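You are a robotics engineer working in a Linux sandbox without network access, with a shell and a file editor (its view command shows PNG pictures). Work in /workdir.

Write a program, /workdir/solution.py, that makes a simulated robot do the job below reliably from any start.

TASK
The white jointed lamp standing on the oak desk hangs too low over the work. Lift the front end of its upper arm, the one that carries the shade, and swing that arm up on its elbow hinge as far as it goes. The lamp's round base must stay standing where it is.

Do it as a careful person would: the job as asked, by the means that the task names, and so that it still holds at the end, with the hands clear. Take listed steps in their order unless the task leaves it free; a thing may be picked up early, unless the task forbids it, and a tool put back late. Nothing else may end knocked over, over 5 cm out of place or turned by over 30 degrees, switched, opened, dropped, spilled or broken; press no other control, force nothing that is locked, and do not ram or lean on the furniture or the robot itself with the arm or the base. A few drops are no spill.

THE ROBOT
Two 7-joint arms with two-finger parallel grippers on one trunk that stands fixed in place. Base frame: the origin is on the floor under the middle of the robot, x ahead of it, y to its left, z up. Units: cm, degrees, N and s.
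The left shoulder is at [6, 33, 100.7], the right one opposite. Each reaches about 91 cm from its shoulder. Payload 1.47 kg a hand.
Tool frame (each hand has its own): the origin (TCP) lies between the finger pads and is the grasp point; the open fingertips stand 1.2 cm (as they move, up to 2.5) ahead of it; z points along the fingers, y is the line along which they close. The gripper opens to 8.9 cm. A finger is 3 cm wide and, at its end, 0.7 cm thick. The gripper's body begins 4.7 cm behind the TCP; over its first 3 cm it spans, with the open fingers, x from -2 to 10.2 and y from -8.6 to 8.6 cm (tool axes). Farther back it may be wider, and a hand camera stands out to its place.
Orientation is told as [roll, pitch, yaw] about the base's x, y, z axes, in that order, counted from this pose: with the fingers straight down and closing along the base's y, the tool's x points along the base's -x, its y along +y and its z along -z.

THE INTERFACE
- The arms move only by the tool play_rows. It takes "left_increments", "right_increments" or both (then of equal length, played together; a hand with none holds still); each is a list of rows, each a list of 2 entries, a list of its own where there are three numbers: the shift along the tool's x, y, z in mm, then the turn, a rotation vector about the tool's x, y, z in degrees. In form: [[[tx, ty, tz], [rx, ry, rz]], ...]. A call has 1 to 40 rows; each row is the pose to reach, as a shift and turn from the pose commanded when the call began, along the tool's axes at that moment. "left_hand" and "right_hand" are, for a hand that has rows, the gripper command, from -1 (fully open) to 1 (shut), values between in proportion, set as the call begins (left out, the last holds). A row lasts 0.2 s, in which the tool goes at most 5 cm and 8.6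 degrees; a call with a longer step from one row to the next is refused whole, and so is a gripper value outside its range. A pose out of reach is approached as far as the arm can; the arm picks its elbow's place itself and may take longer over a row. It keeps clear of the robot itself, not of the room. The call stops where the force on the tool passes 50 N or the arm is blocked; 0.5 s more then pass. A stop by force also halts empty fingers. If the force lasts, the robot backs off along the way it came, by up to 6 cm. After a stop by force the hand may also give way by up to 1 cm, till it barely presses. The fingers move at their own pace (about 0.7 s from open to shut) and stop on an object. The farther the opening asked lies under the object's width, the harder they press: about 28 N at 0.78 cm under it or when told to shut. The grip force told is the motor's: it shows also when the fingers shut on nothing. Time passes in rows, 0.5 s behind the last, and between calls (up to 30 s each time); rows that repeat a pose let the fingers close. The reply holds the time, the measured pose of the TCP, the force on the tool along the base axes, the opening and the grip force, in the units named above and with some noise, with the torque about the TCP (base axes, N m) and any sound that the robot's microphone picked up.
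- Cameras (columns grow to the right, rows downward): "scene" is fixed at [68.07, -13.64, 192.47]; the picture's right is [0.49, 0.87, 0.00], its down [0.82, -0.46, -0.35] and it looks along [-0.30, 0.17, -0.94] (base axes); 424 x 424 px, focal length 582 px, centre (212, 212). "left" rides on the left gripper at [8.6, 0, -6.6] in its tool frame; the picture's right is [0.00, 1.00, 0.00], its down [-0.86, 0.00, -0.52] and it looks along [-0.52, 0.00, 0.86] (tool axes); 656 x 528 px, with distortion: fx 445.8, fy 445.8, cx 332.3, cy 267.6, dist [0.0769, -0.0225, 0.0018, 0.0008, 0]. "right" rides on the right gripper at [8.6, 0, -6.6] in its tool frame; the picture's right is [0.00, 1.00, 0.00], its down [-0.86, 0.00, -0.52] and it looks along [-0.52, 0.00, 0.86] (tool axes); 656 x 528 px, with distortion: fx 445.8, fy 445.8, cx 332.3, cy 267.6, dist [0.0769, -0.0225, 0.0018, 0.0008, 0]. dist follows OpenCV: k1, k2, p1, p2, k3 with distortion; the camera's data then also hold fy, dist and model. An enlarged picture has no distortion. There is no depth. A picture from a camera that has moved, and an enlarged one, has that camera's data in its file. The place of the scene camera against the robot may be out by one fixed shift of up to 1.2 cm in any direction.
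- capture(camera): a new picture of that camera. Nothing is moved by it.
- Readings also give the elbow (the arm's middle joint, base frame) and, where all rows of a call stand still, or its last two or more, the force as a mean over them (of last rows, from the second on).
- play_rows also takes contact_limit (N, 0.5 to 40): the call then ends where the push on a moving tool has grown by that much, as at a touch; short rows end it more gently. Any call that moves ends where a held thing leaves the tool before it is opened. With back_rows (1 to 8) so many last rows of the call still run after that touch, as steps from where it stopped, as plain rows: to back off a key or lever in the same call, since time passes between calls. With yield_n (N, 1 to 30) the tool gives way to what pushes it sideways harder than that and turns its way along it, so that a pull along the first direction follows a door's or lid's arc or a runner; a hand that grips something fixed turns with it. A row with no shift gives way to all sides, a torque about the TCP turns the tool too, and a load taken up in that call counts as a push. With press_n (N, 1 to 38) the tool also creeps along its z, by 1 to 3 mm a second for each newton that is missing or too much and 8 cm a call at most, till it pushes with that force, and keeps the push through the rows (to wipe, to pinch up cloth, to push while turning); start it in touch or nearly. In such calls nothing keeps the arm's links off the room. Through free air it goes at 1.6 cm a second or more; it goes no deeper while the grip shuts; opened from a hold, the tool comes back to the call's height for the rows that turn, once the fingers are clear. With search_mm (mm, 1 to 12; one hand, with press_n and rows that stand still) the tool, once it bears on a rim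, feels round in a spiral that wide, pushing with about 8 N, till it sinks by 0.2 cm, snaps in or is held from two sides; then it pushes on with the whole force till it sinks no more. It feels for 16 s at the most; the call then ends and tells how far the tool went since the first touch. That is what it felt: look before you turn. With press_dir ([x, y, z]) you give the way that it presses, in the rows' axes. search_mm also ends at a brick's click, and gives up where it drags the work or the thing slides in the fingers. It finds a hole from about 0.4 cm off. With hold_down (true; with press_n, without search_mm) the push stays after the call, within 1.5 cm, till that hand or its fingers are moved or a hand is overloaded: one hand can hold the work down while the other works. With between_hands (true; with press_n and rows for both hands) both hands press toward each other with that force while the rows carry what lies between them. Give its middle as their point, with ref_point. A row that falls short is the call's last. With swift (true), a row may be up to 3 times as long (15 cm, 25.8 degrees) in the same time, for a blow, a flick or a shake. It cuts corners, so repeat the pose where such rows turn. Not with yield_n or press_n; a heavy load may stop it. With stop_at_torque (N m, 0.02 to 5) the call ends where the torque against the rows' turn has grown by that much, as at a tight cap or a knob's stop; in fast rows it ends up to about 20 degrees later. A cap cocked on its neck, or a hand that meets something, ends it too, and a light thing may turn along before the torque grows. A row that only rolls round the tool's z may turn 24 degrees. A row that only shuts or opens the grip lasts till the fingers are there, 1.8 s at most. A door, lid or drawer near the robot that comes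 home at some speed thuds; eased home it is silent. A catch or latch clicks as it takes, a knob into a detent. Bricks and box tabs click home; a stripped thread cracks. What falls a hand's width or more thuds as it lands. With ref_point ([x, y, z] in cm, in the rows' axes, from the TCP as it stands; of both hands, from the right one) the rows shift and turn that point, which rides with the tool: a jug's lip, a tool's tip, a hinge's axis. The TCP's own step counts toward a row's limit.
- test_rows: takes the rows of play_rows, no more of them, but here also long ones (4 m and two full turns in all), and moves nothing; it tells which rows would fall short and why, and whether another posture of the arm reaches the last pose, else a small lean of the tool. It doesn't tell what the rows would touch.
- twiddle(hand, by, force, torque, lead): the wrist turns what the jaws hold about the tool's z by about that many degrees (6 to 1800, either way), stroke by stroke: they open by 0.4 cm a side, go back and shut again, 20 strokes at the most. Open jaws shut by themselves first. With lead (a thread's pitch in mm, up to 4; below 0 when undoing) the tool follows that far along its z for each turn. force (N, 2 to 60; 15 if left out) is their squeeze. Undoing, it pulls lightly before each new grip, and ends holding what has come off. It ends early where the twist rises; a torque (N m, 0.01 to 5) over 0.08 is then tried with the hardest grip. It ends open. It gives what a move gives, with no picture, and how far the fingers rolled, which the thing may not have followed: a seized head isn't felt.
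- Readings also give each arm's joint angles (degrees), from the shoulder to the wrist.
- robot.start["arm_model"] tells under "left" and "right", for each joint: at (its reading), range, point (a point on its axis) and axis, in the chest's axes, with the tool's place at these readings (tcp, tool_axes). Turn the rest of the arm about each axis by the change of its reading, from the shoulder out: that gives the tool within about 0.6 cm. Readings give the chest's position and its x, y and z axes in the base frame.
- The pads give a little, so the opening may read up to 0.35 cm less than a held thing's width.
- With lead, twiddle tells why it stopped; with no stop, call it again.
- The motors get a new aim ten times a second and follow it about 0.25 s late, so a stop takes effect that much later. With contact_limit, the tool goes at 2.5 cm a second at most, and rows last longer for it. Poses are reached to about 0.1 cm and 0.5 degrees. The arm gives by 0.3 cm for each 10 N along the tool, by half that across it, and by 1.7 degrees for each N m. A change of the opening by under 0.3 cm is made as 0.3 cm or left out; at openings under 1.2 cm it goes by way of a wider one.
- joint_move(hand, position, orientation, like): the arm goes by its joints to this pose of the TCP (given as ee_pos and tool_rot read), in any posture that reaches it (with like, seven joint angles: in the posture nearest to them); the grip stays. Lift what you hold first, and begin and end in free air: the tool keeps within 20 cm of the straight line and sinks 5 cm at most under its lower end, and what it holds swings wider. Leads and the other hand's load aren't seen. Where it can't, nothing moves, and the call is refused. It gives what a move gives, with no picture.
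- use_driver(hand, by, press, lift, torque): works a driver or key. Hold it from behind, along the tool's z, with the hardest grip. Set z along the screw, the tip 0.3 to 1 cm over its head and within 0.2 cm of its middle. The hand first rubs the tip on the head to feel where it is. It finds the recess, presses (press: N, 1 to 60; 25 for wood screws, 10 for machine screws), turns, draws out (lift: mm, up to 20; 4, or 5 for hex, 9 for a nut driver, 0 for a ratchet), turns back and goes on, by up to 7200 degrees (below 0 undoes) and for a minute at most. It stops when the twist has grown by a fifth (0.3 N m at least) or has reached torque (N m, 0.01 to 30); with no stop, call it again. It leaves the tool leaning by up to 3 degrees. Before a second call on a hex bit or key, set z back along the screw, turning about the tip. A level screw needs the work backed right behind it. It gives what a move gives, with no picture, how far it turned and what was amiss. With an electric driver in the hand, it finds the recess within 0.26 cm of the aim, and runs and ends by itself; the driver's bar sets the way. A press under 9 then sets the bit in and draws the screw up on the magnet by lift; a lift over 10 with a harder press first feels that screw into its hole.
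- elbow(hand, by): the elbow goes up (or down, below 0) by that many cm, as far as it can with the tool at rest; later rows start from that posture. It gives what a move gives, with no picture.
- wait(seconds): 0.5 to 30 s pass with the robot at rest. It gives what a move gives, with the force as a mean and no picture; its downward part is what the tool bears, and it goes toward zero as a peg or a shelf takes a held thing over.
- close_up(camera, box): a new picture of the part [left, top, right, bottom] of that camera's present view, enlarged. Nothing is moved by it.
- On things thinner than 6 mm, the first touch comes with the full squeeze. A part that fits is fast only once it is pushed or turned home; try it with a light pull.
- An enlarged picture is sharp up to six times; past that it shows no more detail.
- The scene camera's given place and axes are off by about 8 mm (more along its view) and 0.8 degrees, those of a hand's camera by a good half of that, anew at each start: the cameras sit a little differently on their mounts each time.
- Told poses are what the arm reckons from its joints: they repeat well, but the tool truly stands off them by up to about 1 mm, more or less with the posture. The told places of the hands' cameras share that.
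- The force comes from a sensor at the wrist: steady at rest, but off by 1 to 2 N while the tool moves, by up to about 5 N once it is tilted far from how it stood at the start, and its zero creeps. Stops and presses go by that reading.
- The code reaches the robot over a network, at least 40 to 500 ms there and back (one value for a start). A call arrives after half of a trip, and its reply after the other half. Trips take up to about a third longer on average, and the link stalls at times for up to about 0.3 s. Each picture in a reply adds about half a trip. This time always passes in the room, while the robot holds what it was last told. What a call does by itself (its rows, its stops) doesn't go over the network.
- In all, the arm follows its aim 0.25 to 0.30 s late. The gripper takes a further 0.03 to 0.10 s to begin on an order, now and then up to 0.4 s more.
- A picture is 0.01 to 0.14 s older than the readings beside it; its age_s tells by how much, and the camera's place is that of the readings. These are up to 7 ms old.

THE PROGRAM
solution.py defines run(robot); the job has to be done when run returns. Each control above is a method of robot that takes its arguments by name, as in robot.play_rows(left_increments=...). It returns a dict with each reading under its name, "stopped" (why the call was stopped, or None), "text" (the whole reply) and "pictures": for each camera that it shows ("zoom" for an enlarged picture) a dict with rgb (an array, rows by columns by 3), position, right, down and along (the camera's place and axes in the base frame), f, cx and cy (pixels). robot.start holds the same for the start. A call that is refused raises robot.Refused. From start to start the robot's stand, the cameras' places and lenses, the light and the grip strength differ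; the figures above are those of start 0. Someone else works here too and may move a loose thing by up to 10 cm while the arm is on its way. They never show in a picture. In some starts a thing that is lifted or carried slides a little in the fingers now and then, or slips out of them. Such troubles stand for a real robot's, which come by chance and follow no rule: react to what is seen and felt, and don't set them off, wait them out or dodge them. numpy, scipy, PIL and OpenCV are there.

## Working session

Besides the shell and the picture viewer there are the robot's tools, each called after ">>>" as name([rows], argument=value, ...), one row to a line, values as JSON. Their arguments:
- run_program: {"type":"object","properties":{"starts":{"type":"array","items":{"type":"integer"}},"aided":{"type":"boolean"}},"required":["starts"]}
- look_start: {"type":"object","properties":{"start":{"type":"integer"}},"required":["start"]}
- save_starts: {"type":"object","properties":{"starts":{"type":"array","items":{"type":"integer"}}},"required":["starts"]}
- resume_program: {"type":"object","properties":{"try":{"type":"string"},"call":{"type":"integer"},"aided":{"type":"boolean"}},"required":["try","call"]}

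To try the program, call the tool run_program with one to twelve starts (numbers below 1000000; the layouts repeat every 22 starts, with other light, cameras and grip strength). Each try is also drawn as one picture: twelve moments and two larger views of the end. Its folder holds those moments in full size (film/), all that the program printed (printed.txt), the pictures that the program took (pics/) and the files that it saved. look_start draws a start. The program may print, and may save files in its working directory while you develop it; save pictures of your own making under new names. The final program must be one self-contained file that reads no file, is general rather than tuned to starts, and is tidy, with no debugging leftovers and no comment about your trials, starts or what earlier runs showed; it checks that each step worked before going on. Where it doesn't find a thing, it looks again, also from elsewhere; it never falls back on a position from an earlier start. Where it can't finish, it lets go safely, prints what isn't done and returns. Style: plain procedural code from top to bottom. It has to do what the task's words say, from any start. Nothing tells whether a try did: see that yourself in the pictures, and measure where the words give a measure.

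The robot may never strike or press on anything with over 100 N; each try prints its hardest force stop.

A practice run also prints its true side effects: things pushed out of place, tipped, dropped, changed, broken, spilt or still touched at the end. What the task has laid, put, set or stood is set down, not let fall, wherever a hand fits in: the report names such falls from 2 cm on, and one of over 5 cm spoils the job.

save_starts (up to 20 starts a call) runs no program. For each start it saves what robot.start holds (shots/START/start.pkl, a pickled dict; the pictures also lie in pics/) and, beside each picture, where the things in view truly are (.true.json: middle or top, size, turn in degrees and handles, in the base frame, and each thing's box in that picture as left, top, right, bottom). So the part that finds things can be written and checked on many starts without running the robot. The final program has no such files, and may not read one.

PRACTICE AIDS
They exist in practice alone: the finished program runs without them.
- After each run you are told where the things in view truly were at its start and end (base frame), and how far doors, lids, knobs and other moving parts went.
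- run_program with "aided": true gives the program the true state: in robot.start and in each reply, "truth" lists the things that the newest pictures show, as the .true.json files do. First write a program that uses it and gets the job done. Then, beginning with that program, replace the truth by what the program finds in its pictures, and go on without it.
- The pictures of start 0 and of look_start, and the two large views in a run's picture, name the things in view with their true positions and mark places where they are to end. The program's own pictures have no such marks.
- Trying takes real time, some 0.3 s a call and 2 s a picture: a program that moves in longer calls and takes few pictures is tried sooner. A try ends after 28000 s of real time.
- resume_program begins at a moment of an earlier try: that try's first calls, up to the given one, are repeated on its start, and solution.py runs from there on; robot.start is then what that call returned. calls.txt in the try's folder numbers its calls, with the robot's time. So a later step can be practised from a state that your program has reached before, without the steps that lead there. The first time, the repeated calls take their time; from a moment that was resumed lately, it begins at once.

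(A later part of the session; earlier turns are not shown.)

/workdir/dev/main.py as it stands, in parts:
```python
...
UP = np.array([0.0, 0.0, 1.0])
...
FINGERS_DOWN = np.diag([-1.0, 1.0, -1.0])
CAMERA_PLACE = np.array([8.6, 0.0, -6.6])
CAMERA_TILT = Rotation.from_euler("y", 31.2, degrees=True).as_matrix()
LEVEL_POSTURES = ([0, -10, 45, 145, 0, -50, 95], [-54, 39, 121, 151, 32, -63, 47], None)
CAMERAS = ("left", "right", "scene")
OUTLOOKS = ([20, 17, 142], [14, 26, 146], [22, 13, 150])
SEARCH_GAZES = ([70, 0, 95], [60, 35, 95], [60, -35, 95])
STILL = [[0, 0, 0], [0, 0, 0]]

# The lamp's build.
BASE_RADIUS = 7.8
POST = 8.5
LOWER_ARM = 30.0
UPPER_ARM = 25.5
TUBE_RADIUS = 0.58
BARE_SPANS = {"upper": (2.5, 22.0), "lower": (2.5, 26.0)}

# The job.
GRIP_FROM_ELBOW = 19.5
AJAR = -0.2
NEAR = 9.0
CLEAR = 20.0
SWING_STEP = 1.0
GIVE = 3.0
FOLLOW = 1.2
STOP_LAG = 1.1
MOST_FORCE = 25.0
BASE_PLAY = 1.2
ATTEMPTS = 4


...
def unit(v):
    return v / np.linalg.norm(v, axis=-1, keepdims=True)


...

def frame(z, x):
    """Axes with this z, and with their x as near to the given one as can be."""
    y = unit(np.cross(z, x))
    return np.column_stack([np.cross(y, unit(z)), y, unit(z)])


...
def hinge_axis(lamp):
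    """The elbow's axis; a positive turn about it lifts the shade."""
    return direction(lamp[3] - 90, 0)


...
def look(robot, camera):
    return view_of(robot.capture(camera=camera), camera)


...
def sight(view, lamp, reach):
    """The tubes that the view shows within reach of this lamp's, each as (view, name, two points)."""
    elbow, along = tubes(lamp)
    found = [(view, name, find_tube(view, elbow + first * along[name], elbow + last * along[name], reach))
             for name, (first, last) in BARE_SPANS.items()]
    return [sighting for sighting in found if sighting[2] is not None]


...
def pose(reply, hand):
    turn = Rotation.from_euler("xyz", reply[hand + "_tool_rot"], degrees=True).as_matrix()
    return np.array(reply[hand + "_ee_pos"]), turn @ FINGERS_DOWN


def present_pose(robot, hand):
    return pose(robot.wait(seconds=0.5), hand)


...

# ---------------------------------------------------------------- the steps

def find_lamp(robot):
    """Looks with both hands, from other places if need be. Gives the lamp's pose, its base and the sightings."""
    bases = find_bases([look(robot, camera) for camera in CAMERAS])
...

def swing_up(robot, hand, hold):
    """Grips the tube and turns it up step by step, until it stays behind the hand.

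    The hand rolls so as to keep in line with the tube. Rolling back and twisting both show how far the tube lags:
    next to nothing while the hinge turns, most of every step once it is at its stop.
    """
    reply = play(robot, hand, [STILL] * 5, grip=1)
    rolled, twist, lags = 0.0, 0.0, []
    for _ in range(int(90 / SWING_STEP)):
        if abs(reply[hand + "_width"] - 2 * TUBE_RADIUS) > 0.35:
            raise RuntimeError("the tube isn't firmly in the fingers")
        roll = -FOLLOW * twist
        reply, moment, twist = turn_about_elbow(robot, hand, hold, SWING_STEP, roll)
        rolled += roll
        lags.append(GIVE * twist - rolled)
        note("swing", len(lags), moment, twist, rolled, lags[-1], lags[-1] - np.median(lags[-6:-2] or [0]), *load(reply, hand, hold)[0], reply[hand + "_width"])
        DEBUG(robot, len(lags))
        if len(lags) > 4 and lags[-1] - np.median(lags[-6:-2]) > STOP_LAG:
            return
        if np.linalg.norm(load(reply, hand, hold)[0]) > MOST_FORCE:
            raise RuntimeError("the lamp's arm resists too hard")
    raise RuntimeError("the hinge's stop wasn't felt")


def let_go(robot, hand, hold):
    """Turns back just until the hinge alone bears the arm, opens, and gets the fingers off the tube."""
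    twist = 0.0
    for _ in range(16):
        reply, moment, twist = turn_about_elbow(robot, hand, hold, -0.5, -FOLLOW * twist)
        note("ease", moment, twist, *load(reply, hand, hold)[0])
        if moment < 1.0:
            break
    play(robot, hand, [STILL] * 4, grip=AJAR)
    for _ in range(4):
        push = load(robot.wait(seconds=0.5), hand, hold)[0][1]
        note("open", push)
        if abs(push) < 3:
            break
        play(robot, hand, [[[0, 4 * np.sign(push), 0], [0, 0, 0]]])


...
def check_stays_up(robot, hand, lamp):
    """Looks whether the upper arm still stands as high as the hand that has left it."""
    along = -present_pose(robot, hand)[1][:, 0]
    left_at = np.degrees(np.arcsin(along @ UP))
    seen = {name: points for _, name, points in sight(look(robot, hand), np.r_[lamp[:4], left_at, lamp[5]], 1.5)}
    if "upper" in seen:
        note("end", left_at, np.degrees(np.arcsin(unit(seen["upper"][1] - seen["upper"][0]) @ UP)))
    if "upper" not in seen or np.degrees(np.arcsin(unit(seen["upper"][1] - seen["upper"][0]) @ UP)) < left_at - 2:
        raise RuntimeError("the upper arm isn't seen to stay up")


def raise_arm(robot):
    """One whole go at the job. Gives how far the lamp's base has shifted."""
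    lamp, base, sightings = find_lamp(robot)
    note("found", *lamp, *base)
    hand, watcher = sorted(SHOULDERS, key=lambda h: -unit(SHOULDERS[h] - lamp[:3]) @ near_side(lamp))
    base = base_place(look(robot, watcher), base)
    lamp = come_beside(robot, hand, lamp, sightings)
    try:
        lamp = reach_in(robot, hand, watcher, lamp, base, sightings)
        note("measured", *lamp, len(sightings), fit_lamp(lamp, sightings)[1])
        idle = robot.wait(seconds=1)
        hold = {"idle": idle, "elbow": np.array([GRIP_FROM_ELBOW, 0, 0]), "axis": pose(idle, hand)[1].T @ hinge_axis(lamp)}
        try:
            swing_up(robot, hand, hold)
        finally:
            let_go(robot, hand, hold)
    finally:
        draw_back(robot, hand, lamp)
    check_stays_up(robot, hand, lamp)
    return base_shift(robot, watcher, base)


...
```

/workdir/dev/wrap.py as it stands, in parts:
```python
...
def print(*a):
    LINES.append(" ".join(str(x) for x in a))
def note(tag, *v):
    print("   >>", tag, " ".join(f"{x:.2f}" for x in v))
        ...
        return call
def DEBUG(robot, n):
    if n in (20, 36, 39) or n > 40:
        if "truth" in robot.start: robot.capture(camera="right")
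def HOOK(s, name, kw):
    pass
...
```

```bash
cd /workdir && python3 - <<'E'
import glob,numpy as np
np.set_printoptions(suppress=True,precision=2,linewidth=220)
for d in sorted(glob.glob('runs/014*')):
    L=open(d+'/log.txt').read().splitlines()
    S=np.array([np.array(l.split()[2:],float) for l in L if l.startswith('   >> swing')])
    print(d[5:], 'lag',S[:7,4],'m',S[:7,1])
E
ls runs/014_start9; cat runs/014_start9/printed.txt; sed -n 1,40p runs/014_start9/calls.txt | cut -c1-200
```

```text
014_start10 lag [0.71 1.09 0.96 1.01 1.14 1.16 1.14] m [1.35 2.08 2.11 1.94 2.07 2.01 2.02]
014_start11 lag [ 0.38  0.45 -0.51 -0.76 -0.79 -0.68 -0.83] m [1.36 2.13 2.13 1.95 2.03 1.98 1.97]
014_start12 lag [1.09 1.09 1.17 1.26 1.29 1.49 1.45] m [2.01 2.16 1.92 2.04 2.05 1.99 2.07]
014_start13 lag [ 0.27  0.28  0.35  0.1  -0.47 -0.7  -0.6 ] m [1.41 2.02 2.06 2.17 2.13 2.1  2.04]
014_start14 lag [0.68 0.99 1.04 1.18 1.12 1.16 1.44] m [0.68 2.14 2.07 2.05 2.05 2.07 1.99]
014_start6 lag [ 0.92  0.81 -0.    0.15  0.06  0.32  0.42] m [2.11 2.19 2.17 2.07 1.96 2.   2.18]
014_start7 lag [1.29 1.33 1.44 1.48 1.59 0.77 0.55] m [1.87 2.13 2.16 1.95 2.08 2.12 2.1 ]
014_start8 lag [0.8  0.65 0.56 0.48 0.32 0.54 0.47] m [1.37 2.18 2.17 2.1  2.14 2.14 2.14]
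014_start9 lag [ 0.85  0.81  0.59  0.83  0.3   0.13 -0.23] m [1.67 2.16 2.05 2.07 2.17 2.16 2.19]
calls.txt
film
film.png
log.pkl
log.txt
pics
printed.txt
solution.py
Done: the upper arm is up at its stop, and the base stands where it stood.
1 0.1 s capture
2 0.2 s capture
3 0.3 s capture
4 2.0 s wait
5 3.8 s play_rows
6 4.8 s wait
7 6.4 s play_rows
8 6.4 s capture
9 6.5 s capture
10 6.6 s capture
11 7.5 s capture
12 8.6 s wait
13 11.0 s play_rows
14 11.0 s capture
15 14.8 s joint_move
16 14.9 s capture
17 16.0 s wait
18 16.1 s test_rows
19 17.1 s wait
20 19.4 s play_rows
21 19.4 s capture
22 19.6 s capture
23 20.7 s wait
24 24.8 s play_rows
25 24.9 s capture
26 26.5 s wait
27 28.9 s play_rows
28 29.6 s play_rows
29 30.7 s wait
30 31.5 s play_rows
31 32.5 s wait
32 33.3 s play_rows
33 34.3 s wait
34 35.1 s play_rows
35 36.1 s wait
36 37.7 s play_rows
37 38.7 s wait
38 39.6 s play_rows
39 40.7 s wait
40 41.6 s play_rows
```

```bash
cd /workdir && cp dev/main.py dev/main_014.py && python3 - <<'E'
s=open('dev/main.py').read()
def rep(a,b):
    global s
    assert s.count(a)==1,a
    s=s.replace(a,b)
rep('''CAMERA_PLACE = np.array([8.6, 0.0, -6.6])
CAMERA_TILT = Rotation.from_euler("y", 31.2, degrees=True).as_matrix()
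LEVEL_POSTURES = ([0, -10, 45, 145, 0, -50, 95], [-54, 39, 121, 151, 32, -63, 47], None)
CAMERAS = ("left", "right", "scene")
OUTLOOKS = ([20, 17, 142], [14, 26, 146], [22, 13, 150])
SEARCH_GAZES = ([70, 0, 95], [60, 35, 95], [60, -35, 95])
STILL = [[0, 0, 0], [0, 0, 0]]
''','''CAMERAS = ("left", "right", "scene")
CAMERA_PLACE = np.array([8.6, 0.0, -6.6])
CAMERA_TILT = Rotation.from_euler("y", 31.2, degrees=True).as_matrix()
STILL = [[0, 0, 0], [0, 0, 0]]
# Joint angles to begin from in seeking a posture with level fingers; None leaves the choice to the robot.
LEVEL_POSTURES = ([0, -10, 45, 145, 0, -50, 95], [-54, 39, 121, 151, 32, -63, 47], None)
# Places for the left camera to look from (the right one's are mirrored), and points to search around.
OUTLOOKS = ([20, 17, 142], [14, 26, 146], [22, 13, 150])
SEARCH_GAZES = ([70, 0, 95], [60, 35, 95], [60, -35, 95])
''')
rep('''POST = 8.5
LOWER_ARM = 30.0
UPPER_ARM = 25.5
TUBE_RADIUS = 0.58
BARE_SPANS = {"upper": (2.5, 22.0), "lower": (2.5, 26.0)}
''','''POST = 8.5  # from the top of the base to the lower arm's hinge
LOWER_ARM = 30.0
UPPER_ARM = 25.5
TUBE_RADIUS = 0.58
BARE_SPANS = {"upper": (2.5, 22.0), "lower": (2.5, 26.0)}  # plain tube, counted from the elbow
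''')
rep('''AJAR = -0.2
NEAR = 9.0
CLEAR = 20.0
SWING_STEP = 1.0
GIVE = 3.0
FOLLOW = 1.2
STOP_LAG = 1.1
MOST_FORCE = 25.0
BASE_PLAY = 1.2
ATTEMPTS = 4
''','''AJAR = -0.2  # grip command with which the fingers pass over and under the tube
NEAR = 9.0  # the hand's distance from the tube for the last look
CLEAR = 20.0  # the hand's distance from the lamp while it doesn't work on it
SWING_STEP = 1.0
GIVE = 3.0  # degrees by which wrist and pads give for each N m of twist
FOLLOW = 1.2  # degrees by which the hand rolls after the tube for each N m of twist
STOP_LAG = 1.1  # growth of the tube's lag that shows the hinge's stop
STOP_MOMENT = 0.15  # growth of the lifting moment that confirms it
EASED_MOMENT = 1.0  # lifting moment under which the fingers may open
MOST_FORCE = 25.0  # more would lift the whole lamp
BASE_PLAY = 1.2  # shift of the base from which on it counts as moved
ATTEMPTS = 4
''')
rep('''

# ---------------------------------------------------------------- the steps
''','''

def growth(values):
    """How far the last of the values stands over those a few steps before it."""
    return values[-1] - np.median(values[-6:-2] or values[:1])


# ---------------------------------------------------------------- the steps
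''')
rep('''    rolled, twist, lags = 0.0, 0.0, []
''','''    rolled, twist, lags, moments = 0.0, 0.0, [], []
''')
rep('''        lags.append(GIVE * twist - rolled)
''','''        lags.append(GIVE * twist - rolled)
        moments.append(moment)
''')
rep('''lags[-1] - np.median(lags[-6:-2] or [0]),''','''growth(lags),''')
rep('''        if len(lags) > 4 and lags[-1] - np.median(lags[-6:-2]) > STOP_LAG:
            return
''','''        if growth(lags) > STOP_LAG:
            if growth(moments) < STOP_MOMENT:
                raise RuntimeError("the tube stays behind the hand without resisting")
            return
''')
rep("if moment < 1.0:","if moment < EASED_MOMENT:")
rep('''    along = -present_pose(robot, hand)[1][:, 0]
    left_at = np.degrees(np.arcsin(along @ UP))
    seen = {name: points for _, name, points in sight(look(robot, hand), np.r_[lamp[:4], left_at, lamp[5]], 1.5)}
    if "upper" in seen:
        note("end", left_at, np.degrees(np.arcsin(unit(seen["upper"][1] - seen["upper"][0]) @ UP)))
    if "upper" not in seen or np.degrees(np.arcsin(unit(seen["upper"][1] - seen["upper"][0]) @ UP)) < left_at - 2:
''','''    left_at = rise_of(-present_pose(robot, hand)[1][:, 0])
    seen = sight(look(robot, hand), np.r_[lamp[:4], left_at, lamp[5]], 1.5)
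    rises = {name: rise_of(points[1] - points[0]) for _, name, points in seen}
    note("end", left_at, rises.get("upper", 0))
    if "upper" not in rises or rises["upper"] < left_at - 2:
''')
rep('''def frame(z, x):''','''def rise_of(v):
    return np.degrees(np.arcsin(unit(v) @ UP))


def frame(z, x):''')
rep('''        idle = robot.wait(seconds=1)
        hold = {"idle": idle, "elbow": np.array([GRIP_FROM_ELBOW, 0, 0]), "axis": pose(idle, hand)[1].T @ hinge_axis(lamp)}
''','''        hold = plan_hold(robot, hand, lamp)
''')
rep('''def swing_up(robot, hand, hold):''','''def plan_hold(robot, hand, lamp):
    """The readings without a load, and the elbow's place and axis as the hand at the tube has them in its axes."""
    idle = robot.wait(seconds=1)
    return {"idle": idle, "elbow": np.array([GRIP_FROM_ELBOW, 0, 0]), "axis": pose(idle, hand)[1].T @ hinge_axis(lamp)}


def swing_up(robot, hand, hold):''')
open('dev/main.py','w').write(s)

w=open('dev/wrap.py').read()
w=w.replace('''def DEBUG(robot, n):
    if n in (20, 36, 39) or n > 40:
        if "truth" in robot.start: robot.capture(camera="right")
''','''FAULTS = ["mid", "top"]
def DEBUG(robot, n):
    if "truth" in robot.start and (n in (2, 3, 4) and "top" not in FAULTS): robot.capture(camera="right")
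    if n == 18 and "mid" in FAULTS:
        FAULTS.remove("mid")
        raise RuntimeError("INJECTED mid-swing")
_csu = check_stays_up
def check_stays_up(robot, hand, lamp):
    _csu(robot, hand, lamp)
    if "top" in FAULTS:
        FAULTS.remove("top")
        raise RuntimeError("INJECTED at top")
''')
open('dev/wrap.py','w').write(w)
E
cat dev/main.py dev/wrap.py > solution.py; awk 'length>120{print FILENAME": "FNR}' dev/main.py; python3 -c "import solution"
```

```text
dev/main.py: 411
```

>>> run_program(starts=[15,16,17], aided=true)

```text
start 15: the program ran to its end; ended at 269 s after 234 calls; force stops 0; side effects: none; picture: runs/015_start15/film.png
truly, at the start (base frame, cm): upper lamp arm middle [62.9, -2.5, 115.2], turned to -0.0 degrees (shut 0.0, open 40.0); lamp button middle [52.3, -15.2, 120.9], slid to -0.0 (shut 0.0, open 0.3); lamp shade middle [52.4, -15.2, 111.3], turned to -0.0 degrees (shut 0.0, open 45.0)
truly, at the end (base frame, cm): upper lamp arm middle [65.8, 0.9, 122.7], turned to 40.0 degrees (shut 0.0, open 40.0); lamp button middle [60.1, -6.0, 137.7], slid to -0.0 (shut 0.0, open 0.3); lamp shade middle [56.1, -10.7, 130.4], turned to -0.0 degrees (shut 0.0, open 45.0); lower lamp arm middle [70.4, 6.5, 98.3], turned to 0.0 degrees (shut 0.0, open 20.0)
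truly, parts that move: upper lamp arm turns from 0 (shut) to 40 (open) degrees: -0 at the start, -0 to 40 on the way, 40 at the end; lamp button slides from 0 (shut) to 3 (open) mm: -0 at the start, -0 to -0 on the way, -0 at the end; lamp shade turns from 0 (shut) to 45 (open) degrees: -0 at the start, -0 to -0 on the way, -0 at the end; lower lamp arm turns from 0 (shut) to 20 (open) degrees: 0.1 at the start, 0 to 0.1 on the way, 0 at the end; left speaker power switch turns from -11 (shut) to 11 (open) degrees: -11 at the start, -11 to -11 on the way, -11 at the end; lamp post turns from -60 (shut) to 60 (open) degrees: -0 at the start, -0.3 to 0.1 on the way, 0.1 at the end; monitor screen turns from 0 (shut) to 12 (open) degrees: -0 at the start, -0 to -0 on the way, -0 at the end
Attempt 1 given up: INJECTED mid-swing
Attempt 2 given up: INJECTED at top
Done: the upper arm is up at its stop, and the base stands where it stood.

start 16: the program ran to its end; ended at 281 s after 232 calls; force stops 0; side effects: none; picture: runs/015_start16/film.png
truly, at the start (base frame, cm): upper lamp arm middle [62.9, -2.5, 115.2], turned to -0.0 degrees (shut 0.0, open 40.0); lamp button middle [52.3, -15.2, 120.9], slid to -0.0 (shut 0.0, open 0.3); lamp shade middle [52.4, -15.2, 111.3], turned to -0.0 degrees (shut 0.0, open 45.0)
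truly, at the end (base frame, cm): upper lamp arm middle [65.9, 0.8, 122.7], turned to 40.0 degrees (shut 0.0, open 40.0); lamp button middle [60.3, -6.2, 137.7], slid to -0.0 (shut 0.0, open 0.3); lamp shade middle [56.5, -11.0, 130.4], turned to -0.0 degrees (shut 0.0, open 45.0); lower lamp arm middle [70.5, 6.5, 98.3], turned to 0.0 degrees (shut 0.0, open 20.0)
truly, parts that move: upper lamp arm turns from 0 (shut) to 40 (open) degrees: -0 at the start, -0 to 40 on the way, 40 at the end; lamp button slides from 0 (shut) to 3 (open) mm: -0 at the start, -0 to -0 on the way, -0 at the end; lamp shade turns from 0 (shut) to 45 (open) degrees: -0 at the start, -0 to -0 on the way, -0 at the end; lower lamp arm turns from 0 (shut) to 20 (open) degrees: 0.1 at the start, 0 to 0.2 on the way, 0 at the end; left speaker power switch turns from -11 (shut) to 11 (open) degrees: -11 at the start, -11 to -11 on the way, -11 at the end; lamp post turns from -60 (shut) to 60 (open) degrees: -0 at the start, -0.1 to 0.5 on the way, 0.5 at the end; monitor screen turns from 0 (shut) to 12 (open) degrees: -0 at the start, -0 to -0 on the way, -0 at the end
Attempt 1 given up: INJECTED mid-swing
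Attempt 2 given up: INJECTED at top
Done: the upper arm is up at its stop, and the base stands where it stood.

start 17: the program ran to its end; ended at 257 s after 234 calls; force stops 0; side effects: none; picture: runs/015_start17/film.png
truly, at the start (base frame, cm): upper lamp arm middle [62.9, -2.5, 115.2], turned to -0.0 degrees (shut 0.0, open 40.0); lamp button middle [52.3, -15.2, 120.9], slid to -0.0 (shut 0.0, open 0.3); lamp shade middle [52.4, -15.2, 111.3], turned to -0.0 degrees (shut 0.0, open 45.0)
truly, at the end (base frame, cm): upper lamp arm middle [65.8, 1.0, 122.7], turned to 40.0 degrees (shut 0.0, open 40.0); lamp button middle [60.0, -5.9, 137.7], slid to -0.0 (shut 0.0, open 0.3); lamp shade middle [56.0, -10.5, 130.3], turned to -0.0 degrees (shut 0.0, open 45.0); lower lamp arm middle [70.4, 6.5, 98.3], turned to 0.0 degrees (shut 0.0, open 20.0)
truly, parts that move: upper lamp arm turns from 0 (shut) to 40 (open) degrees: -0 at the start, -0 to 40 on the way, 40 at the end; lamp button slides from 0 (shut) to 3 (open) mm: -0 at the start, -0 to -0 on the way, -0 at the end; lamp shade turns from 0 (shut) to 45 (open) degrees: -0 at the start, -0 to -0 on the way, -0 at the end; lower lamp arm turns from 0 (shut) to 20 (open) degrees: 0.1 at the start, 0 to 0.1 on the way, 0 at the end; left speaker power switch turns from -11 (shut) to 11 (open) degrees: -11 at the start, -11 to -11 on the way, -11 at the end; lamp post turns from -60 (shut) to 60 (open) degrees: -0 at the start, -0.3 to -0 on the way, -0.3 at the end; monitor screen turns from 0 (shut) to 12 (open) degrees: -0 at the start, -0 to -0 on the way, -0 at the end
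Attempt 1 given up: INJECTED mid-swing
Attempt 2 given up: INJECTED at top
Attempt 3 given up: it found no way there; nothing moved
Done: the upper arm is up at its stop, and the base stands where it stood.
```

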